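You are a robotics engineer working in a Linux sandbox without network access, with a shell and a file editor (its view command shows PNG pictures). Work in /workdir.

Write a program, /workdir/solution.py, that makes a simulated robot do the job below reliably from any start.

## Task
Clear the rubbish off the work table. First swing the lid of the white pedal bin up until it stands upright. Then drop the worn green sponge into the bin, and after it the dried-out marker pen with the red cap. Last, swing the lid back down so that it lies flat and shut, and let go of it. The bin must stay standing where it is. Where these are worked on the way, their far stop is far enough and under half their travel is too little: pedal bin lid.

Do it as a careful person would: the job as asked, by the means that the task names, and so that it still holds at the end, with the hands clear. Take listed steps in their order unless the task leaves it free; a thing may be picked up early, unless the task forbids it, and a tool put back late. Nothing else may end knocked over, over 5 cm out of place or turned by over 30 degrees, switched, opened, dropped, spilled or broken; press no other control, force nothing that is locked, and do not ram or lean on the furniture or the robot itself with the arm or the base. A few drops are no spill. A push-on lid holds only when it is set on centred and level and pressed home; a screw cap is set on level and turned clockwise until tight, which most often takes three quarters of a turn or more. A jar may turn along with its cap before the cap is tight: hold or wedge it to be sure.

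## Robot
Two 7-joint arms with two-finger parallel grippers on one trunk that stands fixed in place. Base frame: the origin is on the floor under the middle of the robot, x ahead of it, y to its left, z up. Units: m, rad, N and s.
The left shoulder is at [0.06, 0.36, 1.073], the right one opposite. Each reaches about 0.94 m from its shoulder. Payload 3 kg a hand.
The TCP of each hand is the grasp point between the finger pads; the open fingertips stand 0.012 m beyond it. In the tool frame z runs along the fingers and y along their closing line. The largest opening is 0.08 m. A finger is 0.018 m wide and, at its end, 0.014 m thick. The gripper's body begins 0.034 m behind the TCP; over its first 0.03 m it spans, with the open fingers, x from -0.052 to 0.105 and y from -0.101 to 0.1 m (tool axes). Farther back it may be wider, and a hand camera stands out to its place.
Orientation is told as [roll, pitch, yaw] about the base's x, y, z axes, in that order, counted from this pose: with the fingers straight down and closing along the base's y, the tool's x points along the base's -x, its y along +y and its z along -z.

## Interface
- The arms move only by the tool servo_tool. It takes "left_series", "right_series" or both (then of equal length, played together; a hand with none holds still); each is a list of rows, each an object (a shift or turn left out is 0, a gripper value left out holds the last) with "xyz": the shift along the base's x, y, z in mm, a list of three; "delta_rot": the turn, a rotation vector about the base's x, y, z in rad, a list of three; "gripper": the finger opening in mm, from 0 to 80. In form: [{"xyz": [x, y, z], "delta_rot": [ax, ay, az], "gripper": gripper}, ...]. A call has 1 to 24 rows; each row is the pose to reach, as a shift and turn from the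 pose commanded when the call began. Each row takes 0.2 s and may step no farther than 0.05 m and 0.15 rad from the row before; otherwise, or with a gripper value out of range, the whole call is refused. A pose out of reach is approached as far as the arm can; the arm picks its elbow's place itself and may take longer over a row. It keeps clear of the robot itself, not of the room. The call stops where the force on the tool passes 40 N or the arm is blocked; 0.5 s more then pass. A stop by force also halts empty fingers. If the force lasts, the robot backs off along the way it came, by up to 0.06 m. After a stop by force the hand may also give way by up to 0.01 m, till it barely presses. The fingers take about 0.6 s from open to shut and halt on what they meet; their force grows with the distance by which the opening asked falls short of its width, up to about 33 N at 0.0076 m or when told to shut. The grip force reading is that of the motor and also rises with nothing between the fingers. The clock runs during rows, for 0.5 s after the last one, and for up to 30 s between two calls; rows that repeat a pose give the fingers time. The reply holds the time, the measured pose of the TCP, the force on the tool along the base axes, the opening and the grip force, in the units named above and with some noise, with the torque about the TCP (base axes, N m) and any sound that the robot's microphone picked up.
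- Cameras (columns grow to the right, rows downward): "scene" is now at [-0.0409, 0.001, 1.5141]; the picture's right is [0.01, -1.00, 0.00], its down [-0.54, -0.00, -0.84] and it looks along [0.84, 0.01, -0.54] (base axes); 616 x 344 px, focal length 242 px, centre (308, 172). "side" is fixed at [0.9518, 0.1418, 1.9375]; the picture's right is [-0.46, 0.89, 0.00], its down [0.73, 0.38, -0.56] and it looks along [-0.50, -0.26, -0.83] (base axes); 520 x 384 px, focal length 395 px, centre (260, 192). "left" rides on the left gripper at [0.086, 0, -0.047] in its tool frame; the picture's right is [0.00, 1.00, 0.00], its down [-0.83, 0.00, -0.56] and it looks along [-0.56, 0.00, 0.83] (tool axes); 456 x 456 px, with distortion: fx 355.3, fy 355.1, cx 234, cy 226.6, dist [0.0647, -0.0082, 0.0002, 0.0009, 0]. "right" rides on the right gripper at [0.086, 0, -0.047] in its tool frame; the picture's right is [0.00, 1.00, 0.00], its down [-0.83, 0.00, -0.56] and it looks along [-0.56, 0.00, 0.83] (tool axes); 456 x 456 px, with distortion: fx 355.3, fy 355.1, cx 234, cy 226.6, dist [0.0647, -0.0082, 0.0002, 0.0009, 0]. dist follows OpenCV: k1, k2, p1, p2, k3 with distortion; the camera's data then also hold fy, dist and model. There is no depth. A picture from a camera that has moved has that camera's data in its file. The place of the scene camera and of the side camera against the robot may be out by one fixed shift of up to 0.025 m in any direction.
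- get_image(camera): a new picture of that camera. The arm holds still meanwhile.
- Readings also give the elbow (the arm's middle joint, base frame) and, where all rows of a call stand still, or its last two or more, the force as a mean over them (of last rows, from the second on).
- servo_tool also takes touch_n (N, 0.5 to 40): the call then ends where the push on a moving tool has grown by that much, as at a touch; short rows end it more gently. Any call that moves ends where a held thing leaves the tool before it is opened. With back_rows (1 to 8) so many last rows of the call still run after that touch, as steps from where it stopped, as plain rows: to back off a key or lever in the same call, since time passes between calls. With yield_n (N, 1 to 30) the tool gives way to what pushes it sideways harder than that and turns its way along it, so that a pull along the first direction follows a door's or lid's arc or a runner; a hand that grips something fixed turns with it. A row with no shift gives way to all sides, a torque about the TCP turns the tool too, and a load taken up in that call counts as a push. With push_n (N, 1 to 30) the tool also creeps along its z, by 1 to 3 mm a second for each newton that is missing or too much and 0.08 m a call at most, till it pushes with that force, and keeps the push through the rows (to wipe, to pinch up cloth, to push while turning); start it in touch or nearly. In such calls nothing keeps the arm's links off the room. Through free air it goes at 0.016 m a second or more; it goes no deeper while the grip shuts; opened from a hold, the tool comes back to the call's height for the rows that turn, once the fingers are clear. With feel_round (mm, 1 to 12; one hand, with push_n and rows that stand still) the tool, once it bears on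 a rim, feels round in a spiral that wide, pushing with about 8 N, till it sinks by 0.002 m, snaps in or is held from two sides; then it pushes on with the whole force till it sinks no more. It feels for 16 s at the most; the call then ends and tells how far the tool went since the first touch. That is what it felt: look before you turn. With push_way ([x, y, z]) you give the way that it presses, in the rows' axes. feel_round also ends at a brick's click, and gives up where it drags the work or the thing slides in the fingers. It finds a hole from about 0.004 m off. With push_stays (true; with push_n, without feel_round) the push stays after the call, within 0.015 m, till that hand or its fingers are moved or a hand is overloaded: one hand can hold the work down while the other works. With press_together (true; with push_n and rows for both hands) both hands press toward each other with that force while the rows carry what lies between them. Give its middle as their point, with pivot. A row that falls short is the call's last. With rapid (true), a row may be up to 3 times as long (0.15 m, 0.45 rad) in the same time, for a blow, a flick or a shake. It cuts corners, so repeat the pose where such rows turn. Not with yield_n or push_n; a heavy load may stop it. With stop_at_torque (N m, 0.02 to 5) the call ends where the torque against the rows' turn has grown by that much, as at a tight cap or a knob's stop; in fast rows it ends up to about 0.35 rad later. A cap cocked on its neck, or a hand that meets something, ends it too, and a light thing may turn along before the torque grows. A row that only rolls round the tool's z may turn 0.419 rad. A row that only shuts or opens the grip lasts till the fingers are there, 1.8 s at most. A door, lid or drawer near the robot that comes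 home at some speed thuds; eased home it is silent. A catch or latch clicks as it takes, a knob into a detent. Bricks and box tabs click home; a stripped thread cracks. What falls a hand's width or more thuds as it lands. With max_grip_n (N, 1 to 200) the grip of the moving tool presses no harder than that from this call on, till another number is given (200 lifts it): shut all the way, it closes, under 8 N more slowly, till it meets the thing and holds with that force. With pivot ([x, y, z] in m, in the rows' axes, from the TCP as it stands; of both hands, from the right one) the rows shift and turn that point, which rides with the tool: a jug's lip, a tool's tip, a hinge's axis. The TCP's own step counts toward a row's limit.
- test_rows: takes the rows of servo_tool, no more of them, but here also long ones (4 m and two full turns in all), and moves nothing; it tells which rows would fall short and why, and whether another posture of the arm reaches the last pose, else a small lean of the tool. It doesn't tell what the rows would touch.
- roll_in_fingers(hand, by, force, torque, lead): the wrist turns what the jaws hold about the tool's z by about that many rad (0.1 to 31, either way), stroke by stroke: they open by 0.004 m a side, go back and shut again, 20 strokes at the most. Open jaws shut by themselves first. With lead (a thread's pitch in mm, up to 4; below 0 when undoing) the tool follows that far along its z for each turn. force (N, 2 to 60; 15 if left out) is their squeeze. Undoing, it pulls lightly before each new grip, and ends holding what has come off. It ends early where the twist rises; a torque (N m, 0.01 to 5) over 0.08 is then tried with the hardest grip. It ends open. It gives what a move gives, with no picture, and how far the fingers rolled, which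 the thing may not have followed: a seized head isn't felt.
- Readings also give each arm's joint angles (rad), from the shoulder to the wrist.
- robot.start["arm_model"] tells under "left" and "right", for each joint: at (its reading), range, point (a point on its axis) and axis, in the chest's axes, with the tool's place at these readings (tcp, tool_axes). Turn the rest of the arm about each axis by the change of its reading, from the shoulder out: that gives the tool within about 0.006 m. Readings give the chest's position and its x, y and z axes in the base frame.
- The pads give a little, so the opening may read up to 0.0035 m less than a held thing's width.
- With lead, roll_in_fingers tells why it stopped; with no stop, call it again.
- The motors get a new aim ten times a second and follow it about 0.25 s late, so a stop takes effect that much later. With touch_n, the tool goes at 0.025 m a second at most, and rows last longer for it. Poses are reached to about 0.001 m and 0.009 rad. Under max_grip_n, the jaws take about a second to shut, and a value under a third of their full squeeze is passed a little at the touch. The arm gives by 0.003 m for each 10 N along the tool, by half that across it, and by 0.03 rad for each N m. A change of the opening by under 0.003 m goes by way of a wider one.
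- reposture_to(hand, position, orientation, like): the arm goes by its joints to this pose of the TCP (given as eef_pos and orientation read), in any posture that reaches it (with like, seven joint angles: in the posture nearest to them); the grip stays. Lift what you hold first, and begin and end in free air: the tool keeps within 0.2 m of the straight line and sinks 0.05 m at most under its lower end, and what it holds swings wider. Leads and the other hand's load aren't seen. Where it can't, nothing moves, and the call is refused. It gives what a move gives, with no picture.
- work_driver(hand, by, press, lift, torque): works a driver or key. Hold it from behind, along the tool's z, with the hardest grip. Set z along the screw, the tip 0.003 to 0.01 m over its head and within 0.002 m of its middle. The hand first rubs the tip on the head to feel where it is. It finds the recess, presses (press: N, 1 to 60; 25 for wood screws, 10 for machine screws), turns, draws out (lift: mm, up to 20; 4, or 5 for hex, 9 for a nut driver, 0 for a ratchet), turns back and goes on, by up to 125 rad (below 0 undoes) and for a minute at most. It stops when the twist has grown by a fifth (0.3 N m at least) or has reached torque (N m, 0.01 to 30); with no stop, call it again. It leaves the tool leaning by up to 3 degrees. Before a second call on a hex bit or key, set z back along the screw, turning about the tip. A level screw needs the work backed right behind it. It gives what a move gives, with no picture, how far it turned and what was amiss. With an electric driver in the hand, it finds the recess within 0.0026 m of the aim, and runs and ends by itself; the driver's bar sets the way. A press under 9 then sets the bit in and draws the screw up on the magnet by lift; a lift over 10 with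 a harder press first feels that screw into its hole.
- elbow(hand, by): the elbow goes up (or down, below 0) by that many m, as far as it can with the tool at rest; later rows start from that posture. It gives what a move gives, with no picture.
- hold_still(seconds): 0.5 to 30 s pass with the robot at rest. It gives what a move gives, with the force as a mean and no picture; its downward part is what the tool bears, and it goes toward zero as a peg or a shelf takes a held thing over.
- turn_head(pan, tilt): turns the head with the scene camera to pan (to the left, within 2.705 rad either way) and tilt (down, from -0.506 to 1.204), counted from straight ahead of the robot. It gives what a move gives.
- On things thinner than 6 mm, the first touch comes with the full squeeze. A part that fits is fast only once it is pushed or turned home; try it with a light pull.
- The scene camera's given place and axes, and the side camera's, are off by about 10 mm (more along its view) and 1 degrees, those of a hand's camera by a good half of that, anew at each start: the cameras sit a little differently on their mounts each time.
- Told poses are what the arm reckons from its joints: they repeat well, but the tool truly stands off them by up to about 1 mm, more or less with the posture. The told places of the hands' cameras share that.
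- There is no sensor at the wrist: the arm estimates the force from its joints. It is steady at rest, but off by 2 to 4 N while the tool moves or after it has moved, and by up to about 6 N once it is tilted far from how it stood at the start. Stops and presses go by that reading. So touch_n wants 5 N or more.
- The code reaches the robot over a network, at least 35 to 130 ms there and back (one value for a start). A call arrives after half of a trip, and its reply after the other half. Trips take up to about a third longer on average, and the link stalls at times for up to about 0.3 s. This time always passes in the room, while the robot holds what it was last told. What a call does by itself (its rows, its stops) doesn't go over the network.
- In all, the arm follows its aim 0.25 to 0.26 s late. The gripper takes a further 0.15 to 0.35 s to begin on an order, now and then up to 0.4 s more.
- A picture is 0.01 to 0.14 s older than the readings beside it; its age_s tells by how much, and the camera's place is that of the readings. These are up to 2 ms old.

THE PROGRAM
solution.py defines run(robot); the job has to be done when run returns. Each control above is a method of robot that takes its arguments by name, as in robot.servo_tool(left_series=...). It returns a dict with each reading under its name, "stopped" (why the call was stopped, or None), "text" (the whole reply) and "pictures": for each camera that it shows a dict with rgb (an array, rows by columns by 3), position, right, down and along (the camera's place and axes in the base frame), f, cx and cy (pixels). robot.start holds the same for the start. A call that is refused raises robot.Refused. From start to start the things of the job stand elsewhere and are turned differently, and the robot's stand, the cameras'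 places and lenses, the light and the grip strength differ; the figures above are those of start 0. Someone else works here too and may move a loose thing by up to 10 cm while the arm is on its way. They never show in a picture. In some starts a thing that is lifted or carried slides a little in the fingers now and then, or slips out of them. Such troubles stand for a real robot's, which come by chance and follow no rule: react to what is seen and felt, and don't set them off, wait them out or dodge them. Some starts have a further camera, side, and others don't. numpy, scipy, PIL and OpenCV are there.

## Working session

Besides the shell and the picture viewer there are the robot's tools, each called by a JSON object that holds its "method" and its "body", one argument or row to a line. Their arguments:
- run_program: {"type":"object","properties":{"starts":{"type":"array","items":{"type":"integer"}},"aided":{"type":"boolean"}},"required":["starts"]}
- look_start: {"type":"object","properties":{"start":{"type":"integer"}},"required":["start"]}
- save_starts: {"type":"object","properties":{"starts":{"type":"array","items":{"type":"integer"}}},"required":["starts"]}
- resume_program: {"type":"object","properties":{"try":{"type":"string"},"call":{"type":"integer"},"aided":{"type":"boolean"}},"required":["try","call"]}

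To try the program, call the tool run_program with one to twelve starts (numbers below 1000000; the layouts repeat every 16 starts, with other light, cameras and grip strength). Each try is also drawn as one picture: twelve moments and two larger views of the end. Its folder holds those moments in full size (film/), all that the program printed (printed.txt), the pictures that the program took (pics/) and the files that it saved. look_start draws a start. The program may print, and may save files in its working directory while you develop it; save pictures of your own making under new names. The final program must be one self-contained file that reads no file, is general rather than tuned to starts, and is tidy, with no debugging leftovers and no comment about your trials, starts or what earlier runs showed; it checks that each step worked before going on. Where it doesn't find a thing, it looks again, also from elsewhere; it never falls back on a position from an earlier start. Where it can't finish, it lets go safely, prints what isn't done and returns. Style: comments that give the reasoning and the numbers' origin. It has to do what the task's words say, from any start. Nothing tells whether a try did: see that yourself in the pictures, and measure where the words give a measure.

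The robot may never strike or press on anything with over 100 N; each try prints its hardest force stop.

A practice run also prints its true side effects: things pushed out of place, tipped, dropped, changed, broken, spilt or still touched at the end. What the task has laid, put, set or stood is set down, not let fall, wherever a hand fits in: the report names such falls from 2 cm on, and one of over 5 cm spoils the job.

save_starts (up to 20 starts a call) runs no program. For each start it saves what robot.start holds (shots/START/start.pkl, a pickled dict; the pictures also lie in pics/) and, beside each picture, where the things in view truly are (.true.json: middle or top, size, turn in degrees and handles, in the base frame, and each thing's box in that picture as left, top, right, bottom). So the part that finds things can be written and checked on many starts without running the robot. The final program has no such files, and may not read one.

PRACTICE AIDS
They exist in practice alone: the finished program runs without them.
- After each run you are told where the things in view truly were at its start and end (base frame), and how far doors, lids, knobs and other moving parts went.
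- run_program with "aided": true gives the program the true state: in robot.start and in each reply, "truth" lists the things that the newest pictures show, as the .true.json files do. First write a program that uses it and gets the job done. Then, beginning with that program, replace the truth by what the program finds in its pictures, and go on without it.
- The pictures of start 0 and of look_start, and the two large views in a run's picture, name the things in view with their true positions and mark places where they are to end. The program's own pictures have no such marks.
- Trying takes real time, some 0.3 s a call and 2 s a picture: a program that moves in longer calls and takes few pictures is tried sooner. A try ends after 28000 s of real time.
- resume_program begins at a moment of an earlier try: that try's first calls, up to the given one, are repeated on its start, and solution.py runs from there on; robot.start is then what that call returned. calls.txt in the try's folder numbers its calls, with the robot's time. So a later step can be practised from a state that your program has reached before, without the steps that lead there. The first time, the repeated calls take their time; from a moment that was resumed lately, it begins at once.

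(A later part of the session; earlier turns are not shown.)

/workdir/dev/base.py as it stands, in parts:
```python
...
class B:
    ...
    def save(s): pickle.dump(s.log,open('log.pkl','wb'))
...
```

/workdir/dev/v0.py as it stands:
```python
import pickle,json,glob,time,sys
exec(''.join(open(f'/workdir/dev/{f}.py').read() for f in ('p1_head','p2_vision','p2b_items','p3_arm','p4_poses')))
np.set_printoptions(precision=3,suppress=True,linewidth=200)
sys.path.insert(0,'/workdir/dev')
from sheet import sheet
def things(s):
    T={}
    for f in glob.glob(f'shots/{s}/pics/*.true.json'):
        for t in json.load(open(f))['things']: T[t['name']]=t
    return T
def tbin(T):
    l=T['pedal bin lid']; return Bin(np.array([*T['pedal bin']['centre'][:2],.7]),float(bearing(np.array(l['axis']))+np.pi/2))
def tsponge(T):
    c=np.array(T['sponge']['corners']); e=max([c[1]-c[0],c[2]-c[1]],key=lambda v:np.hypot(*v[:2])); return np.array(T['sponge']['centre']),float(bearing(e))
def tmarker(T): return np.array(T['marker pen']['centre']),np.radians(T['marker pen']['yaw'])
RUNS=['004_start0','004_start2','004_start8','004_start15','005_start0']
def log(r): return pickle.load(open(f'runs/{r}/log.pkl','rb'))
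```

```bash
cd /workdir && sed -n 320,640p solution.py
```

```text
    now, _, still_seen = edge_near(view, ring, UP)
    unmoved = np.linalg.norm(now - before, axis=1) < 1  # a pixel of the head's camera is 4 mm
    return np.sum(seen & still_seen & unmoved) > 0.6 * seen.sum()


def lies_flat(view, bin_):
    """Whether a close view shows the tab within 6 mm, or 1.3 degrees, of its shut place."""
    points = bin_.place(TAB_EDGE)
    pixels, across, seen = edge_near(view, points, -UP)
    return np.mean(seen & (edge_misses(view, points, pixels, across) < 0.006)) > 0.5


def mouth_is_dark(view, bin_):
    """The bin is black inside, while its lid is at least as bright as its wall."""
    mouth = view.sample(view.grey, bin_.mouth + 0.07 * heading(np.arange(0, 360, 15) * DEGREE))
    outward = near_side(view, bin_.foot[None], 9)[0]
    wall = view.sample(view.grey, bin_.foot + WALL_RADIUS * outward + 0.25 * UP)
    return np.median(mouth) < 0.65 * np.median(wall)


# ---------------------------------------------------------------------------- seeing the rubbish

CELL = 0.002    # of the map of the table
MAP_X, MAP_Y = np.arange(0.25, 0.95, CELL), np.arange(-0.95, 0.95, CELL)   # all that is in reach


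def is_green(view):
    """Green's lead over the other colours is about 0.3 on the sponge, and 0 on grey or teal."""
    red, green, blue = np.moveaxis(cv2.GaussianBlur(view.rgb, (0, 0), 1.2), 2, 0)
    return (green - np.maximum(red, blue)) / (green + 10) > 0.14


def redness(view):
    """0.5 or more on the pen's cap, up to 0.35 on red-brown tiles, under 0 on yellow wood."""
    red, green, blue = np.moveaxis(cv2.GaussianBlur(view.rgb, (0, 0), 0.8), 2, 0)
    return (red - green - np.abs(green - blue)) / (red + 10)


def is_red(view):
    """A low limit for the dim inside of the bin, where nothing but the pen has any red."""
    return redness(view) > 0.25


def patches(view, mask, heights):
    """The places that a mask covers at all these heights, as (middle, length, width, yaw).

    Asking for a block's underside as well as its top leaves out the sides that the view shows.
    """
    covered = np.all([view.sample(mask, grid(MAP_X, MAP_Y, [height]), 0) > 0.5
                      for height in heights], axis=0).reshape(len(MAP_X), -1)
    covered = cv2.morphologyEx(covered.astype(np.uint8), cv2.MORPH_CLOSE, np.ones((3, 3)))
    for outline in cv2.findContours(covered, cv2.RETR_EXTERNAL, cv2.CHAIN_APPROX_SIMPLE)[0]:
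        column, row = cv2.boxPoints(cv2.minAreaRect(outline)).T
        corners = np.column_stack([MAP_X[0] + CELL * row, MAP_Y[0] + CELL * column,
                                   np.full(4, np.mean(heights))])
        short, long = sorted(corners[1:3] - corners[:2], key=np.linalg.norm)
        yield (corners.mean(0), np.linalg.norm(long) + CELL, np.linalg.norm(short) + CELL,
               bearing(long))


def find_sponge(view, table):
    """Middle and yaw of the green patch that is nearest to the sponge's size, or None."""
    found = [(abs(length - 0.09) + abs(width - 0.06), middle, yaw) for middle, length, width, yaw
             in patches(view, is_green(view), (table + 0.002, table + 0.028))
             # Wide limits, since it may be partly hidden or have landed on its side.
             if 0.05 < length < 0.12 and 0.02 < width < 0.085]
    return min(found, key=lambda option: option[0])[1:] if found else None


def find_marker(view, table):
    """Middle and yaw of a red cap that is followed by a white barrel and a red plug, or None."""
    red = redness(view)
    white, reddish = view.paleness() * ramp(red, 0.25, 0.1), ramp(red, -0.1, 0.4)
    # A low limit keeps a cap in glare whole; a high one parts it from the floor behind it.
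    caps = [(middle, yaw) for limit in (0.3, 0.4, 0.5)
            for middle, length, width, yaw in patches(view, red > limit, [table + 0.009])
            if 0.030 < length < 0.065 and 0.008 < width < 0.035]
    best, found = 1.2, None     # out of 2
    for cap, rough_yaw in caps:
        # The cap alone gives the direction only roughly, and not which end the barrel is at.
        yaws = rough_yaw + grid((0, 180), np.arange(-24, 25)).sum(1) * DEGREE
        ahead, aside = heading(yaws)[:, None], heading(yaws + np.pi / 2)[:, None]

        def along(image, distances):
            spots = grid(distances, (-0.004, 0, 0.004))
            values = view.sample(image, cap + spots[:, :1] * ahead + spots[:, 1:] * aside, 0)
            return values.reshape(len(yaws), len(distances), 3).mean(2)

        # From the cap's middle, the barrel runs from 25 to 102 mm and the plug on to 111 mm.
        barrel = along(white, np.linspace(0.035, 0.092, 10)).mean(1)
        plug = along(reddish, (0.101, 0.106, 0.111)).max(1)
        scores = gaussian_filter1d(barrel + np.minimum(plug, barrel), 2)
        if scores.max() > best:
            best, yaw = scores.max(), yaws[scores.argmax()]
            found = cap + 0.0435 * heading(yaw), yaw
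    return found


def still_lies(item, earlier, view):
    """Whether a view shows the item's body in its earlier colours rather than in the table's.

    This works from too close for the whole of it to be in the picture.
    """
    def tints(view, points):
        rgb = np.column_stack([view.sample(view.rgb[..., i], points) for i in range(3)])
        return rgb / (rgb.sum(1, keepdims=True) + 1)

    inner = grid(np.linspace(-0.4, 0.4, 17), (-0.2, 0, 0.2), (-0.3, 0.3)) * item.kind.size
    body = item.centre + inner @ turn(item.yaw * UP).T
    round_it = item.centre + 0.08 * heading(np.arange(0, 360, 10) * DEGREE)
    now, table = tints(view, body), np.nanmedian(tints(earlier, round_it), axis=0)
    lead = np.linalg.norm(now - table, axis=1) - np.linalg.norm(now - tints(earlier, body), axis=1)
    # Parallax and glare change up to a quarter of the points on a pen that has not moved.
    return np.sum(lead > 0) > 0.7 * np.sum(np.isfinite(lead))


def area_inside(view, mask, bin_):
    """The area that a mask covers inside the bin, in a view from above its mouth.

    It is taken 0.16 m up, so that a pen which leans upright against the wall counts too.
    """
    spots = grid(*[np.arange(-0.12, 0.12, CELL)] * 2, [0.16])
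    spots = spots[np.hypot(spots[:, 0], spots[:, 1]) < 0.12]
    return view.sample(mask, bin_.foot + spots, 0).sum() * CELL ** 2


# ---------------------------------------------------------------------------- arm model

IMPOSSIBLE = 100    # the cost from which a route must not be taken


@dataclass
class Pose:
    """A place on a route, and how the stretch that leads to it is travelled."""
    point: np.ndarray
    axes: np.ndarray
    pace: float = 0.035     # m a row; the robot allows 0.05
    lid: float = None       # the lid's angle, where the fingers have it or are about to


def ball_row(first, last, radius, count):
    return [(*point, radius) for point in np.linspace(first, last, count)]


# Balls (x, y, z, radius in the tool frame) that cover the hand, matched to pictures of it:
# a flat body, the plug and cable above it, a block on its back, the camera and the wrist.
HAND_BALLS = np.array(
    ball_row((0, -0.083, -0.054), (0, 0.083, -0.054), 0.023, 7)
    + ball_row((0, -0.081, -0.083), (0, 0.081, -0.083), 0.025, 7)
    + ball_row((0, -0.065, -0.120), (0, 0.065, -0.120), 0.030, 4)
    + ball_row((-0.036, 0, -0.055), (-0.036, 0, -0.075), 0.022, 2)
    + ball_row((0.050, 0, -0.088), (0.097, 0, -0.064), 0.026, 2)
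    + ball_row((0, 0, -0.125), (0, 0, -0.230), 0.050, 4))
# The forearm's balls: back from the wrist, out to the side on which it bulges, radius.
FOREARM_BALLS = np.array([(0, 0, 0.056), (0, 0.045, 0.056), (0, 0.082, 0.050),
                          (0.06, 0.085, 0.042), (0.12, 0.075, 0.040), (0.18, 0.04, 0.055),
                          (0.24, 0, 0.062), (0.31, 0, 0.062), (0.38, 0, 0.110)])


def finger_balls(opening):
    return [ball for side in (1, -1)
            for ball in ball_row((0, side * (opening / 2 + 0.007), 0.004),
                                 (0, side * (opening / 2 + 0.015), -0.024), 0.012, 3)]


def place_balls(balls, tcp, tool_axes):
    """Centres and radii of balls that ride on the tool, for many poses of it."""
    balls = np.asarray(balls)
    return tcp[:, None] + balls[:, :3] @ np.swapaxes(tool_axes, 1, 2), balls[:, 3]


class Arm:
    """Kinematics of one arm, for many sets of joint angles at a time."""

    def __init__(self, start, hand):
        model = start["arm_model"][hand]
        chest = np.array(start["chest position"])
        chest_axes = np.array(start["chest axes"])
        self.zero = np.array(model["at"])
        self.low, self.high = np.array(model["range"]).T
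        self.joint_axes = np.array([unit(axis) for axis in model["axis"]]) @ chest_axes
        self.joint_points = chest + np.array(model["point"]) @ chest_axes
        self.tcp = chest + np.array(model["tcp"]) @ chest_axes
        self.tool_axes = Rotation.from_matrix((model["tool_axes"] @ chest_axes).T).as_matrix()
        self.shoulder = self.joint_points[1]
        self.side = np.sign(self.shoulder[1])   # the arms are mirror images

    def forward(self, joints):
        """TCP, tool axes, and each joint's axis and point."""
        rotation = np.tile(np.eye(3), (len(joints), 1, 1))
        shift = np.zeros((len(joints), 3))
        axes, points = [], []
        for axis, point, angle in zip(self.joint_axes, self.joint_points, (joints - self.zero).T):
            axes.append(rotation @ axis)
            points.append(rotation @ point + shift)
            rotation = rotation @ turn(np.outer(angle, axis))
            shift = points[-1] - rotation @ point
        return (rotation @ self.tcp + shift, rotation @ self.tool_axes,
                np.stack(axes, 1), np.stack(points, 1))

    def step(self, joints, point, tool_axes):
        """Reach a nearby pose with the least joint motion, as the robot's servo does."""
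        for _ in range(2):
            tcp, now, axes, points = self.forward(joints)
            miss = np.hstack([point - tcp, turn_between(now, tool_axes)])
            rates = np.concatenate([np.cross(axes, tcp[:, None] - points), axes], 2)
            gram = np.swapaxes(rates, 1, 2) @ rates + 1e-5 * np.eye(6)
            change = (rates @ np.linalg.solve(gram, miss[..., None]))[..., 0]
            joints = np.clip(joints + np.clip(change, -0.3, 0.3), self.low, self.high)
        return joints

    def forearm(self, joints):
        """TCP, and the centres and radii of the balls that cover the forearm."""
        tcp, _, axes, points = self.forward(joints)
        wrist = points[:, 5]
        back = axes[:, 4] * np.sign(np.sum(axes[:, 4] * (points[:, 3] - wrist), 1))[:, None]
        forearm_axes = np.stack([back, -self.side * axes[:, 5]], 1)
        return tcp, wrist[:, None] + FOREARM_BALLS[:, :2] @ forearm_axes, FOREARM_BALLS[:, 2]


def gap_to_bin(centres, radii, bin_, lid):
    return (bin_.distance(centres, lid) - radii).min(-1)


def gap_to_both(centres, radii, bin_, lid):
    """Least gap to the bin or the table. The table's height is the surer, by some 10 mm."""
    to_table = (centres[..., 2] - radii).min(-1) - bin_.foot[2]
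    return np.minimum(gap_to_bin(centres, radii, bin_, lid), to_table + 0.010)


def tightness(gap):
    """Cost of a gap: none from 45 mm on. Under 10 mm, the models' errors could close it."""
    return np.where(gap < 0.010, IMPOSSIBLE + 100 * (0.010 - gap),
                    3 * np.clip(1 - gap / 0.045, 0, 1) ** 2)


def rehearse(arm, joints, routes, bin_, lid, tip_balls):
    """Each route's effort, and its hardship by its least gaps and reserve of joint range.

    All routes have the same number of poses. The tip balls cover the fingers and their load.
    They are only kept off the bin, since they have to come close to the table.
    """
    def margins(joints, point, axes, lid):
        tcp, *forearm = arm.forearm(joints)
        # The elbow counts as spent 0.4 rad before its stop: there the arm is stretched.
        free = np.minimum(joints - arm.low - [0, 0, 0, 0.4, 0, 0, 0], arm.high - joints).min(1)
        return np.array([
            gap_to_both(*forearm, bin_, lid),
            gap_to_both(*place_balls(HAND_BALLS, point, axes), bin_, lid),
            # The fingers are slim and their place is known well, so they may come 10 mm nearer.
            gap_to_bin(*place_balls(tip_balls, point, axes), bin_, lid) + 0.010,
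            np.where(np.linalg.norm(tcp - point, axis=1) < 0.004, free, -1)])

    joints = np.tile(joints, (len(routes), 1))
    point, axes = arm.forward(joints)[:2]
    # An arm that is in a tight spot already may leave it, as long as it gets no tighter.
    grace = np.maximum([[0.012], [0.012], [0.012], [0.1]] - margins(joints, point, axes, lid), 0)
    least = np.full(grace.shape, np.inf)
    effort, haste = np.zeros((2, len(routes)))
    for poses in zip(*routes):
        shift = np.array([pose.point for pose in poses]) - point
        spin = turn_between(axes, np.array([pose.axes for pose in poses]))
        distance, angle = np.linalg.norm(shift, axis=1), np.linalg.norm(spin, axis=1)
        effort += 0.5 * distance + 0.15 * angle
        at_lid = poses[0].lid is not None
        lid = poses[0].lid if at_lid else lid
        rows = np.maximum(distance / 0.03, angle / 0.12) + 1e-3
        count = int(rows.max()) + 1
        for _ in range(count):
            point, axes = point + shift / count, turn(spin / count) @ axes
            before, joints = joints, arm.step(joints, point, axes)
            haste = np.maximum(haste, np.abs(joints - before).max(1) * count / np.maximum(rows, 1))
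            now = margins(joints, point, axes, lid) + grace
            if at_lid:  # there, the cradle has set the place of hand and fingers
                now[1:3] = np.inf
            least = np.minimum(least, now)
    strain = np.where(least[3] < 0.08, IMPOSSIBLE, 2 * np.clip(1 - least[3] / 0.4, 0, 1) ** 2)
    # Joints race where two of their axes come into line. The servo may swerve there.
    return effort, tightness(least[:3]).sum(0) + strain + 1.5 * ramp(haste, 0.25, 0.5)


def ways_between(start, end, bin_):
    """Ways from one pose to another, as (cost, two poses in between), the plainest first."""
    def via(pose, height, away=0.0, axes=None):
        point = pose.point + away * heading(bearing(pose.point - bin_.foot))
        point[2] = max(point[2], height)
        return Pose(point, pose.axes if axes is None else axes)

    def plumb(pose):
        return turn(bearing(-pose.axes[:, 0]) * UP) @ FINGERS_DOWN

    def step_back(pose, height):    # only a pose beside the bin has to get away from it
        return 0.12 if pose.point[2] < height - 0.1 else 0.0

    spin = turn_between(start.axes, end.axes)
    thirds = [Pose(start.point + part * (end.point - start.point), turn(part * spin) @ start.axes)
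              for part in (1 / 3, 2 / 3)]
    level = max(start.point[2], end.point[2])
    over_rim = max(level, bin_.mouth[2] + 0.12)
    over_lid = bin_.hinge[2] + BIN_RADIUS + TAB_REACH + 0.05
    # That high, the arm reaches the bin only with the fingers leaning away from the robot.
    leaning = turn([0, -0.45, 0])
    in_front = Pose(np.append(bin_.foot[:2] - [BIN_RADIUS + 0.13, 0], level), thirds[1].axes)
    return [
        (0.0, thirds),
        (0.1, [via(start, level), via(end, level)]),
        (0.2, [via(start, over_rim), via(end, over_rim)]),
        (0.3, [via(pose, over_rim, step_back(pose, over_rim)) for pose in (start, end)]),
        (0.3, [via(pose, over_rim, step_back(pose, over_rim), plumb(pose))
               for pose in (start, end)]),
        (0.7, [via(pose, over_lid, 0.0, leaning @ plumb(pose)) for pose in (start, end)]),
        (0.7, [via(pose, over_lid, step_back(pose, over_rim), leaning @ plumb(pose))
               for pose in (start, end)]),
        # Last, because it leads over the floor.
        (2.0, [via(start, level, step_back(start, level)), in_front]),
        (2.0, [in_front, via(end, level, step_back(end, level))]),
    ]


def best_route(arm, joints, goals, bin_, lid, tip_balls):
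    """The cheapest route to one of the goals, as (cost, route).
```

```bash
cd /workdir && sed -n 640,945p solution.py
```

```text
    """The cheapest route to one of the goals, as (cost, route).

    Goals are (cost, poses). While even the best route is tight, its two poses in between are
    varied at random, upward only, since unmodelled things stand on the table.
    """
    here = Pose(*(value[0] for value in arm.forward(joints[None])[:2]))
    options = [(cost + way_cost, way + poses) for cost, poses in goals
               for way_cost, way in ways_between(here, poses[0], bin_)]
    random = np.random.default_rng(0)

    def varied(pose):
        shift = random.normal(0, 0.03, 3)
        shift[2] = abs(shift[2])
        return Pose(pose.point + shift, turn(random.normal(0, 0.25, 3)) @ pose.axes)

    for _ in range(4):
        costs, routes = zip(*options)
        effort, hardship = rehearse(arm, joints, routes, bin_, lid, tip_balls)
        totals = effort + hardship + costs
        order = np.argsort(totals)
        best = totals[order[0]], routes[order[0]]
        if best[0] - effort[order[0]] < 0.8:
            break
        kept = [options[i] for i in order[:30]]
        options = kept + [(cost + 0.3, [varied(route[0]), varied(route[1])] + route[2:])
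                          for cost, route in kept for _ in range(10)]
    return best


# ---------------------------------------------------------------------------- poses

HOVER = 0.10    # this far back from a grip, the fingertips are well above any item


@dataclass
class Cradle:
    """A way to keep the lid's tab loosely between the fingers.

    A hand that turned with the lid all the way would run out of joint range. So it slants
    against the lid: down onto it when shut, and up from under it when upright.
    """
    cost: float
    flip: int           # the side of the tab on which the camera is
    skew: float         # degrees by which the fingers come from one side
    slants: tuple       # degrees, with the lid shut and upright
    opening: float      # leaves the lid 9 mm of play at the steeper slant

    def pose(self, bin_, lid, back=0.0, pace=0.015):
        # The tab stands 21 mm out from the wall, so at first only 15 mm of it go between the
        # fingers. Once the wall is out of the way, they slide in under the lid itself. They
        # slant by 16 degrees meanwhile: enough for the tip to pass under the lid's edge, and
        # little enough that the rubber pad does not wedge on the tab and push the bin.
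        stages = np.array([0, 15 * DEGREE, 25 * DEGREE, UPRIGHT])
        depth = np.interp(lid, stages, [0.015, 0.015, 0.030, 0.030])
        slant = np.interp(lid, stages, [self.slants[0], 16, 16, self.slants[1]]) * DEGREE
        along = np.array([-np.cos(slant), 0, -np.sin(slant)])    # in the lid's axes
        across = np.array([-np.sin(slant), 0, np.cos(slant)])
        # The lower finger bears the lid: at the tab's edge while it slants down, else with
        # its tip, under the lid's body, which is 4 mm lower. It keeps 4 mm below that.
        lower = min(0, (depth * np.sin(slant) - 0.004) / np.cos(slant)) - 0.004
        # Skewed fingers take the tab 15 mm off its middle, or its corner would meet the palm,
        # and their leading corner goes no deeper than a square tip would.
        aside = np.sin(self.skew * DEGREE)
        tips = ([TAB_REACH, -0.035 * aside, 0] + (depth - abs(aside) * FINGER_WIDTH / 2) * along
                + (lower + self.opening / 2) * across)
        along = np.cos(self.skew * DEGREE) * along + [0, aside, 0]
        tcp = tips - (FINGERTIP + back) * along
        axes = np.column_stack([np.cross(self.flip * across, along), self.flip * across, along])
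        return Pose(bin_.on_lid(tcp, lid), bin_.lid_axes(lid) @ axes, pace, lid)

    def swing(self, bin_, first, last):
        """Poses: before the tab, at it, along the arc, at the arc's end, and back from it."""
        # Chords of 5 degrees stay within 0.3 mm of the arc. The last one is taken at 5 mm a
        # second, so that the lid comes home without a thud.
        return ([replace(self.pose(bin_, first, back=0.06, pace=0.035), lid=None),
                 self.pose(bin_, first, pace=0.01)]
                + [self.pose(bin_, lid) for lid in np.linspace(first, last, 20)[1:-1]]
                + [self.pose(bin_, last, pace=0.001), self.pose(bin_, last, 0.06, pace=0.01)])


CRADLES = [Cradle(cost + abs(skew) / 12, flip, skew, slants, opening)
           for flip in (1, -1) for skew in (0, 25, -25) for cost, slants, opening
           in ((0.0, (25, -35), 0.038), (0.1, (30, -45), 0.048), (0.6, (35, -48), 0.051))]


@dataclass
class Kind:
    """A kind of rubbish, and the grips that hold it."""
    name: str
    find: Callable      # its middle and yaw in a view of the table
    colour: Callable    # a mask of the colour that tells it
    coloured: float     # the least area of that colour which counts as a sight of it
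    size: tuple         # length, width, height as it lies
    held: tuple         # range of the opening while it is held
    force: float        # N
    skews: tuple        # degrees by which the closing line may be off square
    rolls: tuple        # degrees by which one finger may stand higher than the other
    shifts: tuple       # of the grip along the thing
    offsets: tuple      # of the open hand across it; the closing fingers take that up


@dataclass
class Item:
    kind: Kind
    centre: np.ndarray
    yaw: float          # bearing of its long side

    def lies_like(self, other):
        """The open fingers clear the sponge by 10 mm a side; these limits use up half of it."""
        return (np.linalg.norm(self.centre - other.centre) < 0.005
                and abs(np.sin(self.yaw - other.yaw)) < np.sin(4 * DEGREE))


SPONGE = Kind("sponge", find_sponge, is_green, coloured=0.03 ** 2,
              size=(0.09, 0.06, 0.03), held=(0.008, 0.068), force=12,
              skews=(0, 12, -12, 24, -24), rolls=(0, 8, -8, 14, -14),
              shifts=(0, 0.02, -0.02, 0.035, -0.035), offsets=(0,))
MARKER = Kind("marker pen", find_marker, is_red, coloured=0.01 ** 2,
              size=(0.135, 0.018, 0.018), held=(0.009, 0.032), force=30,
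              skews=(0, 15, -15, 30, -30, 45, -45), rolls=(0,),
              shifts=(0, 0.02, -0.02, 0.04, -0.04), offsets=(0, 0.016, -0.016))


def grips(item, bin_, lid, failed):
    """The best poses to grip an item from above, as (cost, pose).

    Square, upright and in the middle is best. Near the bin the wide hand needs to lean, skew
    or shift instead. Poses like those that have failed are avoided, so that the next attempt
    looks and comes from elsewhere.
    """
    kind = item.kind
    flip, skew, lean, roll, shift, offset = grid(
        (0, 180), kind.skews, (0, 15, -15, 30, -30, 45, -45), kind.rolls, kind.shifts,
        kind.offsets).T
    angles = np.column_stack([item.yaw + (flip + skew) * DEGREE, lean * DEGREE, roll * DEGREE])
    axes = Rotation.from_euler("ZYX", angles).as_matrix() @ FINGERS_DOWN
    points = (item.centre + np.outer(shift, heading(item.yaw))
              + np.outer(offset, heading(item.yaw + np.pi / 2)))
    # The lowest corner of the open fingertips stays 5 mm over the table, whose height is known
    # to 3 mm. For a thin thing, the rest of the way is felt.
    corner = [FINGER_WIDTH / 2, FULL_OPENING / 2 + FINGER_THICKNESS, FINGERTIP]
    rise = bin_.foot[2] + 0.005 + np.abs(axes[:, 2]) @ corner - points[:, 2]
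    points += (rise / axes[:, 2, 2])[:, None] * axes[:, :, 2]
    # The greatest skew costs as much as the tightest gap, which leaves it as the last resort.
    cost = (3 * (skew / max(kind.skews)) ** 2 + (lean / 45) ** 2 + (roll / 10) ** 2
            + (3 * shift / kind.size[0]) ** 2 + (offset / 0.025) ** 2)
    for pose in failed:
        cost += 2 * ((np.linalg.norm(points - pose.point, axis=1) < 0.05)
                     & (np.linalg.norm(turn_between(pose.axes, axes), axis=1) < 20 * DEGREE))
    total = cost + tightness(gap_to_both(*place_balls(HAND_BALLS, points, axes), bin_, lid))
    return [(cost[i], Pose(points[i], axes[i], pace=0.01))
            for i in np.argsort(total)[:40] if total[i] < IMPOSSIBLE]


def backed_off(pose, distance):
    """The pose that far back along the fingers."""
    return Pose(pose.point - distance * pose.axes[:, 2], pose.axes)


def approach(item, grip):
    """Poses: where the hand's camera sees the whole item, straight over the grip, and at it.

    On the camera's side, the picture ends 80 mm from the fingers at any height. So for the
    look, the item's middle is kept at least 15 mm on their other side.
    """
    hover, to_camera = backed_off(grip, HOVER), grip.axes[:, 0]
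    shift = max(0, (item.centre - grip.point) @ to_camera + 0.015)
    return [Pose(hover.point + shift * to_camera, grip.axes), hover, grip]


def drops(bin_, centre_in_tool):
    """Poses that hold an item over the middle of the bin and then just above its rim."""
    options = []
    for yaw, lean in grid(np.arange(-150, 181, 30), (0, 20)) * DEGREE:
        axes = turn([0, -lean, 0]) @ turn(yaw * UP) @ FINGERS_DOWN
        low = Pose(bin_.mouth + 0.06 * UP - axes @ centre_in_tool, axes, pace=0.02)
        options.append((lean, [Pose(low.point + 0.05 * UP, axes), low]))
    return options


def camera_at(position, yaw, tilt=0.0):
    """The pose that puts the hand's camera there, looking down and ahead along this yaw.

    With the fingers down the camera looks 34 degrees ahead; the tilt lowers its gaze.
    """
    axes = turn(yaw * UP) @ turn([0, tilt, 0]) @ FINGERS_DOWN
    return Pose(position - axes @ CAMERA_IN_TOOL, axes)


def lookout(bin_, yaw, distance):
    """A pose that looks at the bin along this yaw; from 0.27 m it just fills the picture."""
    return camera_at(bin_.mouth + 0.19 * UP - distance * heading(yaw), yaw)


def peeks(bin_):
    """Poses from which the hand's camera sees the whole of the bin's floor."""
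    return [(0.0, [camera_at(bin_.mouth + 0.15 * UP - 0.05 * heading(yaw), yaw, 15 * DEGREE)])
            for yaw in np.arange(-150, 181, 30) * DEGREE]


# ---------------------------------------------------------------------------- moving

class Driver:
    """Moves the arms along poses and keeps the newest readings."""

    def __init__(self, robot):
        self.robot = robot
        self.readings = robot.start

    def pose(self, hand):
        rotation = Rotation.from_euler("xyz", self.readings[f"{hand}_orientation"]).as_matrix()
        return Pose(np.array(self.readings[f"{hand}_eef_pos"]), rotation @ FINGERS_DOWN)

    def joints(self, hand):
        return np.array(self.readings[f"{hand}_joint angles"])

    def opening(self, hand):
        return self.readings[f"{hand}_opening"]

    def order(self, control, **arguments):
        try:
            self.readings = getattr(self.robot, control)(**arguments)
        except self.robot.Refused as refusal:
            # The call may have been broken off on its way, so the old readings are void.
            self.readings = self.robot.hold_still(seconds=0.5)
            raise Trouble(f"{control} was refused: {refusal}") from refusal
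        if self.readings["stopped"]:
            raise Trouble(f"{control} was stopped: {self.readings['stopped']}")

    def send(self, hand, rows, **options):
        self.order("servo_tool", **{f"{hand}_series": rows}, **options)

    def reposture(self, hand, joints):
        """Keep the tool's pose, but take the posture that is nearest to these joint angles."""
        self.order("reposture_to", hand=hand, position=self.readings[f"{hand}_eef_pos"],
                   orientation=self.readings[f"{hand}_orientation"], like=joints.tolist())

    def set_fingers(self, hand, opening, **options):
        # Six rows and the pause after them give the fingers 1.7 s, enough for a slow start.
        self.send(hand, [{"gripper": 1000 * opening}] * 6, **options)

    def feel_down(self, hand):
        """Sink by up to 10 mm, and end 1 mm above the first touch.

        Finger and table are both hard, so the tool goes at only 2.5 mm a second.
        """
        rows = [{"xyz": [0, 0, -0.5 * step]} for step in (*range(1, 21), 18)]
        with suppress(Trouble):
            self.send(hand, rows, touch_n=6, back_rows=1)

    def glide(self, hand, poses, **options):
        """Pass through the poses without halting at them, and make sure of the last one."""
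        steps, last = [], self.pose(hand)
        for pose in poses:
            shift, spin = pose.point - last.point, turn_between(last.axes, pose.axes)
            count = int(max(np.linalg.norm(shift) / pose.pace, np.linalg.norm(spin) / 0.11)) + 1
            steps += [(last.point + part * shift, turn(part * spin) @ last.axes)
                      for part in np.arange(1, count + 1) / count]
            last = pose
        for first in range(0, len(steps), MAX_ROWS):
            now = self.pose(hand)
            self.send(hand, [{"xyz": (1000 * (point - now.point)).tolist(),
                              "delta_rot": turn_between(now.axes, axes).tolist()}
                             for point, axes in steps[first:first + MAX_ROWS]], **options)
        now = self.pose(hand)
        # Six times the accuracy that the data sheet promises.
        if (np.linalg.norm(now.point - last.point) > 0.006
                or np.linalg.norm(turn_between(now.axes, last.axes)) > 0.054):
            raise Trouble(f"the {hand} hand fell short of its goal")

    def travel(self, hand, poses):
        """Halt at each pose, so that the lagging arm cuts none of the rehearsed corners."""
        for pose in poses:
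            self.glide(hand, [pose])


# ---------------------------------------------------------------------------- the job

# The resting posture of either arm: elbow up and fingers down, some 0.28 m ahead of the
# shoulder and 0.2 m above it. From there the hand's camera overlooks its half of the table.
HOME_JOINTS = np.array([-0.24, -0.81, 0.0, 2.26, 0.0, 1.69, -0.24])
ATTEMPTS = 5    # for each step


class Job:
    """The steps of the job. Each one looks at the state first, so it can be tried again."""

    def __init__(self, robot):
        self.robot = robot
        self.driver = Driver(robot)
        self.arms = {hand: Arm(robot.start, hand) for hand in HANDS}
        self.mounts = {camera: np.zeros(6) for camera in ("scene", *HANDS)}
        self.bin = None
        self.lid = 0.0
        self.ajar = False       # whether the lid was let down but stayed short of the rim
        self.table = None       # its height, once that is measured closely
        self.sightings = []     # of the bin where it stands now; empty until it is surveyed
        self.head_view = None   # from the time of that survey
        self.carrier = None     # the hand that last held the item at hand
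        self.failed = []        # grips at which the hand did not see or get round its item

    # ---- looking and moving

    def look(self, camera):
        picture = self.robot.get_image(camera=camera)["pictures"][camera]
        return View(camera, picture, self.mounts[camera])
```

{"method": "run_program", "body": {
  "starts": [72,88,76,77,78,79]
}}

```text
start 72: the program ran to its end; ended at 214 s after 127 calls; force stops 0; side effects: none; picture: runs/035_start72/film.png
truly, at the start (base frame, m): pedal bin lid middle [0.577, -0.107, 1.063], turned to -0.0 degrees (shut 0.0, open 94.0); sponge middle [0.662, -0.557, 0.716]; pedal bin middle [0.577, -0.108, 0.872], turned -174.0 degrees; marker pen middle [0.658, 0.106, 0.709], turned 28.0 degrees
truly, at the end (base frame, m): pedal bin lid middle [0.578, -0.109, 1.063], turned to -0.0 degrees (shut 0.0, open 94.0); sponge middle [0.592, -0.135, 0.74]; pedal bin middle [0.578, -0.11, 0.872], turned -174.0 degrees; marker pen middle [0.594, -0.073, 0.732], turned -24.0 degrees
truly, parts that move: pedal bin lid turns from 0 (shut) to 94 (open) degrees: -0 at the start, -0 to 94 on the way, -0 at the end; pedal turns from 0 (shut) to 6 (open) degrees: -0 at the start, -0 to -0 on the way, -0 at the end; kitchen scale tare button slides from 0 (shut) to 2 (open) mm: -0 at the start, -0 to -0 on the way, -0 at the end
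Done: the sponge and the marker pen are in the bin, and its lid is shut.

start 88: the program ran to its end; ended at 250 s after 146 calls; force stops 0; side effects: none; picture: runs/035_start88/film.png
truly, at the start (base frame, m): pedal bin lid middle [0.577, -0.107, 1.063], turned to -0.0 degrees (shut 0.0, open 94.0); sponge middle [0.662, -0.557, 0.716]; pedal bin middle [0.577, -0.108, 0.872], turned -174.0 degrees; marker pen middle [0.658, 0.106, 0.709], turned 28.0 degrees
truly, at the end (base frame, m): pedal bin lid middle [0.577, -0.107, 1.063], turned to -0.0 degrees (shut 0.0, open 94.0); sponge middle [0.557, -0.087, 0.74]; pedal bin middle [0.577, -0.108, 0.872], turned -174.0 degrees; marker pen middle [0.615, -0.129, 0.733], turned 88.0 degrees
truly, parts that move: pedal bin lid turns from 0 (shut) to 94 (open) degrees: -0 at the start, -0 to 94 on the way, -0 at the end; pedal turns from 0 (shut) to 6 (open) degrees: -0 at the start, -0 to -0 on the way, -0 at the end; kitchen scale tare button slides from 0 (shut) to 2 (open) mm: -0 at the start, -0 to -0 on the way, -0 at the end
Done: the sponge and the marker pen are in the bin, and its lid is shut.

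start 76: the program ran to its end; ended at 267 s after 155 calls; force stops 0; side effects: none; picture: runs/035_start76/film.png
truly, at the start (base frame, m): pedal bin lid middle [0.649, 0.0, 1.063], turned to -0.0 degrees (shut 0.0, open 94.0); sponge middle [0.605, -0.266, 0.716]; pedal bin middle [0.65, 0.0, 0.872], turned -90.0 degrees; marker pen middle [0.675, 0.256, 0.709], turned -50.0 degrees
truly, at the end (base frame, m): pedal bin lid middle [0.649, 0.0, 1.063], turned to -0.0 degrees (shut 0.0, open 94.0); sponge middle [0.664, -0.005, 0.74]; pedal bin middle [0.65, 0.0, 0.872], turned -90.0 degrees; marker pen middle [0.626, 0.036, 0.757], turned -44.0 degrees
truly, parts that move: pedal bin lid turns from 0 (shut) to 94 (open) degrees: -0 at the start, -0 to 94 on the way, -0 at the end; pedal turns from 0 (shut) to 6 (open) degrees: -0 at the start, -0 to -0 on the way, -0 at the end; kitchen scale tare button slides from 0 (shut) to 2 (open) mm: -0 at the start, -0 to -0 on the way, -0 at the end
Trying to drop the marker pen into the bin: servo_tool was stopped: stopped in row 1 (left hand): the held thing left the tool; the commanded pose is now the measured one.
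Done: the sponge and the marker pen are in the bin, and its lid is shut.

start 77: the program ran to its end; ended at 225 s after 128 calls; force stops 0; side effects: none; picture: runs/035_start77/film.png
truly, at the start (base frame, m): pedal bin lid middle [0.549, -0.1, 1.063], turned to -0.0 degrees (shut 0.0, open 94.0); sponge middle [0.458, -0.505, 0.716]; pedal bin middle [0.55, -0.1, 0.872], turned -90.0 degrees; marker pen middle [0.558, 0.151, 0.709], turned 173.0 degrees
truly, at the end (base frame, m): pedal bin lid middle [0.549, -0.1, 1.063], turned to -0.0 degrees (shut 0.0, open 94.0); sponge middle [0.562, -0.102, 0.74]; pedal bin middle [0.55, -0.1, 0.872], turned -90.0 degrees; marker pen middle [0.536, -0.078, 0.764], turned 159.0 degrees
truly, parts that move: pedal bin lid turns from 0 (shut) to 94 (open) degrees: -0 at the start, -0 to 94 on the way, -0 at the end; pedal turns from 0 (shut) to 6 (open) degrees: -0 at the start, -0 to -0 on the way, -0 at the end; kitchen scale tare button slides from 0 (shut) to 2 (open) mm: -0 at the start, -0 to -0 on the way, -0 at the end
Done: the sponge and the marker pen are in the bin, and its lid is shut.

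start 78: the program ran to its end; ended at 216 s after 132 calls; force stops 0; side effects: none; picture: runs/035_start78/film.png
truly, at the start (base frame, m): pedal bin lid middle [0.549, -0.05, 1.063], turned to -0.0 degrees (shut 0.0, open 94.0); sponge middle [0.464, -0.422, 0.716]; pedal bin middle [0.55, -0.05, 0.872], turned -90.0 degrees; marker pen middle [0.471, 0.232, 0.709], turned 54.0 degrees
truly, at the end (base frame, m): pedal bin lid middle [0.549, -0.05, 1.063], turned to -0.0 degrees (shut 0.0, open 94.0); sponge middle [0.551, -0.049, 0.74]; pedal bin middle [0.55, -0.05, 0.872], turned -90.0 degrees; marker pen middle [0.541, -0.059, 0.764], turned 23.0 degrees
truly, parts that move: pedal bin lid turns from 0 (shut) to 94 (open) degrees: -0 at the start, -0 to 94 on the way, -0 at the end; pedal turns from 0 (shut) to 6 (open) degrees: -0 at the start, -0 to -0 on the way, -0 at the end; kitchen scale tare button slides from 0 (shut) to 2 (open) mm: -0 at the start, -0 to -0 on the way, -0 at the end
Done: the sponge and the marker pen are in the bin, and its lid is shut.

start 79: the program ran to its end; ended at 264 s after 130 calls; force stops 0; side effects: none; picture: runs/035_start79/film.png
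truly, at the start (base frame, m): pedal bin lid middle [0.571, -0.114, 1.063], turned to -0.0 degrees (shut 0.0, open 94.0); sponge middle [0.581, -0.465, 0.716]; pedal bin middle [0.571, -0.113, 0.872], turned -5.0 degrees; marker pen middle [0.584, 0.22, 0.709], turned -21.0 degrees
truly, at the end (base frame, m): pedal bin lid middle [0.571, -0.114, 1.063], turned to -0.0 degrees (shut 0.0, open 94.0); sponge middle [0.581, -0.465, 0.716]; pedal bin middle [0.571, -0.113, 0.872], turned -5.0 degrees; marker pen middle [0.584, 0.22, 0.709], turned -21.0 degrees
truly, parts that move: pedal bin lid turns from 0 (shut) to 94 (open) degrees: -0 at the start, -0 to -0 on the way, -0 at the end; pedal turns from 0 (shut) to 6 (open) degrees: -0 at the start, -0 to -0 on the way, -0 at the end
Trying to open the lid: the lid did not follow.
Trying to open the lid: the lid did not follow.
Trying to open the lid: the lid did not follow.
Trying to open the lid: the lid did not follow.
Trying to open the lid: the lid did not follow.
Not done: open the lid; drop the sponge into the bin; drop the marker pen into the bin; shut the lid
```

View /workdir/runs/035_start79/film.png

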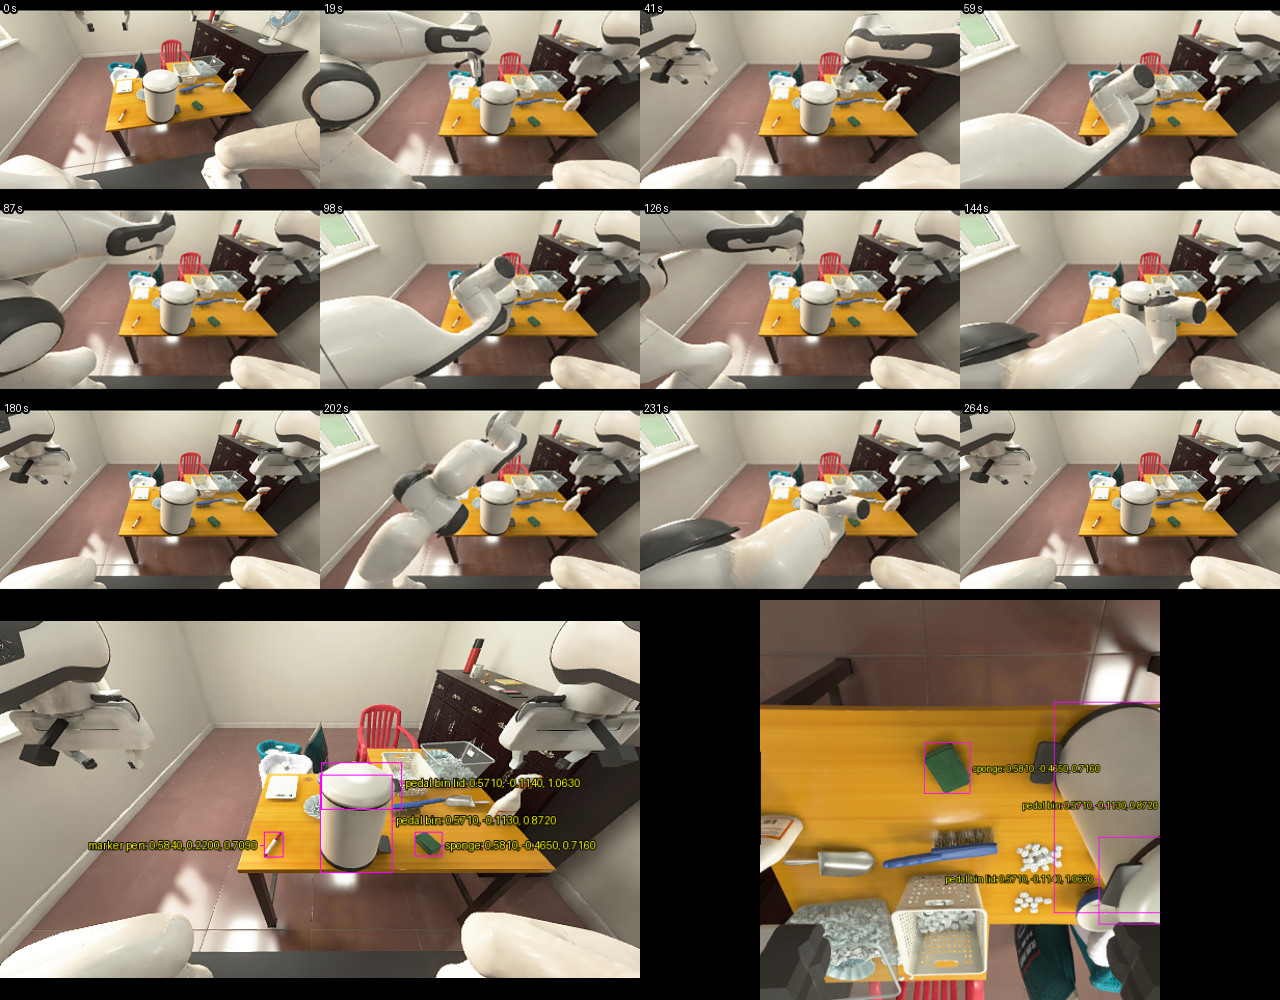

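```bash
cd /workdir && ls runs/035_start79 runs/035_start79/pics && cat runs/035_start79/calls.txt | head -60; ls -d runs/*start15 runs/*start47 runs/*start31 runs/*start63; cat dev/rd.py dev/dbg.py; ls shots | head -80
```

```text
runs/035_start79:
calls.txt
film
film.png
pics
printed.txt
solution.py

runs/035_start79/pics:
000_left.json
000_left.png
000_right.json
000_right.png
000_scene.json
000_scene.png
000_side.json
000_side.png
002_scene.json
002_scene.png
015_left.json
015_left.png
020_left.json
020_left.png
025_left.json
025_left.png
035_right.json
035_right.png
040_right.json
040_right.png
045_right.json
045_right.png
055_left.json
055_left.png
073_scene.json
073_scene.png
074_scene.json
074_scene.png
079_left.json
079_left.png
097_scene.json
097_scene.png
098_scene.json
098_scene.png
103_left.json
103_left.png
119_scene.json
119_scene.png
120_scene.json
120_scene.png
124_left.json
124_left.png
140_scene.json
140_scene.png
141_scene.json
141_scene.png
145_left.json
145_left.png
161_scene.json
161_scene.png
1 1.2 s turn_head
2 1.4 s get_image
3 3.3 s servo_tool
4 4.8 s servo_tool
5 6.3 s servo_tool
6 8.2 s reposture_to
7 9.5 s servo_tool
8 10.7 s servo_tool
9 12.0 s servo_tool
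10 13.9 s servo_tool
11 15.8 s servo_tool
12 17.6 s servo_tool
13 17.7 s get_image
14 19.1 s servo_tool
15 20.3 s servo_tool
16 21.6 s servo_tool
17 21.7 s get_image
18 23.0 s servo_tool
19 24.2 s servo_tool
20 25.6 s servo_tool
21 25.7 s get_image
22 27.6 s servo_tool
23 29.5 s servo_tool
24 31.3 s servo_tool
25 32.9 s reposture_to
26 34.6 s servo_tool
27 36.3 s servo_tool
28 38.0 s servo_tool
29 38.1 s get_image
30 39.4 s servo_tool
31 40.7 s servo_tool
32 42.1 s servo_tool
33 42.3 s get_image
34 43.6 s servo_tool
35 44.9 s servo_tool
36 46.1 s servo_tool
37 46.3 s get_image
38 47.8 s servo_tool
39 49.2 s servo_tool
40 50.8 s servo_tool
41 52.4 s reposture_to
42 57.1 s servo_tool
43 59.1 s servo_tool
44 61.0 s servo_tool
45 61.1 s get_image
46 62.5 s servo_tool
47 64.4 s servo_tool
48 66.6 s servo_tool
49 72.2 s servo_tool
50 75.2 s servo_tool
51 80.1 s servo_tool
52 82.5 s servo_tool
53 84.5 s servo_tool
54 86.8 s servo_tool
55 88.7 s servo_tool
56 90.7 s servo_tool
57 92.2 s reposture_to
58 92.3 s get_image
59 92.5 s get_image
60 96.0 s servo_tool
runs/004_start15
runs/008_start15
runs/031_start47
import pickle,sys,numpy as np
np.set_printoptions(precision=3,suppress=True,linewidth=200)
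L=pickle.load(open(f'runs/{sys.argv[1]}/calls.pkl','rb')); h=sys.argv[2]
for i in range(int(sys.argv[3]),int(sys.argv[4])+1):
    n,k,r=L[i]
    if h+'_eef_pos' in r: print(i,n[:5],'t%.1f'%r['t'],np.array(r[h+'_eef_pos']),np.degrees(r[h+'_orientation']).round(),'F',r[h+'_contact_force'],'T',r[h+'_wrist_torque'],'o',r[h+'_opening'],r[h+'_grasp_force'],[l for l in r['text'].split('\n') if 'heard' in l],(r['stopped'] or '')[:60])
    else: print(i,n,k)


import pickle as _pickle
class _Rec:
    def __init__(s,robot): s._r=robot; s.start=robot.start; s.Refused=robot.Refused; s.log=[('start',{},robot.start)]; s.t=0
    def __getattr__(s,n):
        def f(**k):
            r=getattr(s._r,n)(**k); s.log.append((n,k,r)); s.t=r.get('t',s.t)
            h=[l for l in r['text'].split('\n') if 'heard' in l]
            if h or r['stopped']: print('   [%d t=%.0f]'%(len(s.log)-1,s.t),n,h,(r['stopped'] or '')[:110])
            return r
        return f
def _wrap(o,n,show=lambda a,r:r):
    g=getattr(o,n) if not isinstance(o,dict) else o[n]
    def f(*a,**k):
        r=g(*a,**k); x=show(a,r)
        if x is not None: print('  [%d] %s'%(len(_R.log)-1,n),x)
        return r
    if isinstance(o,dict): o[n]=f
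    else: setattr(o,n,f)
np.set_printoptions(precision=4,suppress=True,linewidth=200)
G=globals()
_wrap(G,'fit_bin',lambda a,r:'%s %.1f %.2f'%(r[0].foot,np.degrees(r[0].facing),r[1]) if len(a[0])>7 or r[1]<.9 else None)
_wrap(G,'best_route',lambda a,r:'%.2f top %.2f'%(r[0],max(p.point[2] for p in r[1])) if 2<r[0]<100 else None)
for _n in ('stands_there','lies_flat','still_lies'): _wrap(G,_n,lambda a,r:None if r else r)
_wrap(G,'area_inside',lambda a,r:'%.4f'%r if r<.0006 else None)

_wrap(Job,'find',lambda a,r:'%s %s %s %.0f'%(a[1].name[:6],a[2].camera[0],r.centre[:2],np.degrees(r.yaw)) if r else None)
_wrap(Job,'lead_tab',lambda a,r:(a[1],a[2].flip,a[2].skew,a[2].slants) if a[2].skew or a[2].cost>.2 else None)
_wrap(Job,'holds',lambda a,r:None if r else a[0].driver.opening(a[1]))
_run=run
def run(robot):
    global _R
    _R=_Rec(robot)
    try: _run(_R)
    finally: _pickle.dump(_R.log,open('calls.pkl','wb'))
0
1
10
1000
1001
1002
1003
1004
1005
1006
1007
1008
1009
1010
1011
1012
1013
1014
1015
1016
1017
1018
1019
1020
1021
1022
1023
1024
1025
1026
1027
1028
1029
1030
1031
1032
1033
1034
1035
1036
1037
1038
1039
11
12
13
14
15
2
3
4
5
6
7
8
9ls: cannot access 'runs/*start31': No such file or directory
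ls: cannot access 'runs/*start63': No such file or directory
```

```bash
cd /workdir && python3 -c "
from PIL import Image
import glob
n=['015_left','020_left','025_left','035_right','040_right','045_right','055_left','079_left','103_left']
W=Image.new('RGB',(456*3,456*3))
for i,k in enumerate(n): W.paste(Image.open(f'runs/035_start79/pics/{k}.png'),(456*(i%3),456*(i//3)))
W.save('/tmp/m79.png')
"; cat runs/035_start79/pics/055_left.json; cat dev/mock.py | head -80
```

```text
{"position": [0.3332, -0.0831, 1.1208], "right": [0.4866, 0.1204, 0.8653], "down": [-0.2736, -0.9197, 0.2818], "along": [0.8297, -0.3739, -0.4146], "f": 355.3, "cx": 234.0, "cy": 226.6, "fy": 355.1, "dist": [0.0647, -0.0082, 0.0002, 0.0009, 0], "model": "radial", "age_s": 0.12}# kinematic mock of the whole job, with true places
import sys; sys.path.insert(0,'dev')
from v0 import *
exec(''.join(open(f'/workdir/dev/{f}.py').read() for f in ('p5_robot','p6_job')))
class Mock:
    class Refused(Exception): pass
    def __init__(s,st):
        s.start=st; s.arms={h:Arm(st,h) for h in HANDS}; s.q={h:np.array(st[h+'_joint angles']) for h in HANDS}; s.op={h:.08 for h in HANDS}; s.rep=[]; s.t=0; s.q3=0
        s.start={**st,**s.read()}
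    def read(s):
        r={'stopped':None}
        for h in HANDS:
            p,R=s.arms[h].forward(s.q[h][None])[:2]
            r[h+'_eef_pos']=p[0].tolist(); r[h+'_orientation']=Rotation.from_matrix(R[0]@FINGERS_DOWN).as_euler('xyz').tolist(); r[h+'_joint angles']=s.q[h].tolist(); r[h+'_opening']=s.op[h]
        return r
    def servo_tool(s,**k):
        h='left' if 'left_series' in k else 'right'; a=s.arms[h]; q=s.q[h][None]; p,R=a.forward(q)[:2]
        for row in k[h+'_series']:
            q=a.step(q,p+np.array(row.get('xyz',[0,0,0]))/1000,turn(row.get('delta_rot',[0,0,0]))@R); s.t+=.2; s.q3=max(s.q3,abs(q[0,2]))
            if 'gripper' in row: s.op[h]=max(row['gripper']/1000,.02)
        s.t+=.7; s.q[h]=q[0]; return s.read()
    def reposture_to(s,hand,like,**k):
        s.rep.append(np.abs(s.q[hand]-like).max()); s.q[hand]=np.array(like); return s.read()
    def hold_still(s,**k): return s.read()
class MJ(Job):
    def look(s,c): return None
    def check_bin(s):
        if not s.sightings:
            s.bin=s.tb; s.sightings=[1]
            for h in HANDS: s.go_home(h)
            if s.full:
              for h in HANDS: s.nv.append(len(list(s.views_round_bin(h,.27,(-55,0,55))))); s.go_home(h)
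    def measure_tab(s,h): pass
    def find(s,kind,v): return s.items[kind.name]
    def plan(s,hands,goals,load=()):
        options=[]
        for hand in hands:
            tips = finger_balls(s.driver.opening(hand)) + list(load)
            options.append((*best_route(s.arms[hand], s.driver.joints(hand), goals, s.bin, s.lid, tips), hand))
        cost, route, hand = min(options, key=lambda option: option[0])
        tag=sys._getframe(1).f_code.co_name
        if tag=='go': tag=sys._getframe(2).f_code.co_name
        if tag in('swing_lid','reach_for','carry') or cost>1.5: s.plans.append('%s:%s%.1f%s'%(tag[:2],hand[0],cost,'/%.2f'%max(p.point[2] for p in route) if tag=='carry' else ''))
        if cost >= IMPOSSIBLE: raise Trouble("there is no safe route")
        return hand, route
still_lies=lambda *a:1; lies_flat=lambda *a:True; area_inside=lambda *a:1
for K in (SPONGE,MARKER): K.colour=lambda v:None
def make(s,full=False):
    T=things(s); m=Mock(pickle.load(open(f'shots/{s}/start.pkl','rb'))); j=MJ(m); j.tb=tbin(T); j.plans=[]; j.full=full; j.nv=[]
    j.items={'sponge':Item(SPONGE,*tsponge(T)),'marker pen':Item(MARKER,*tmarker(T))}; return m,j
def whole(s,full=False):
    m,j=make(s,full); t=time.process_time()
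    try:
        j.swing_lid(UPRIGHT); j.throw_away(SPONGE); j.throw_away(MARKER); j.swing_lid(0.)
    except Trouble as e: j.plans.append(str(e))
    return '%2d %s | flips %d q3 %.1f t%.0f cpu%.0f %s'%(s,' '.join(j.plans),sum(r>1.5 for r in m.rep),m.q3,m.t,time.process_time()-t,j.nv or '')
if __name__=='__main__':
    from multiprocessing import Pool
    if len(sys.argv)>1: HOME_JOINTS[:]=eval(sys.argv[1])
    with Pool() as P:
        for o in P.imap(whole,range(16)): print(o,flush=True)
```

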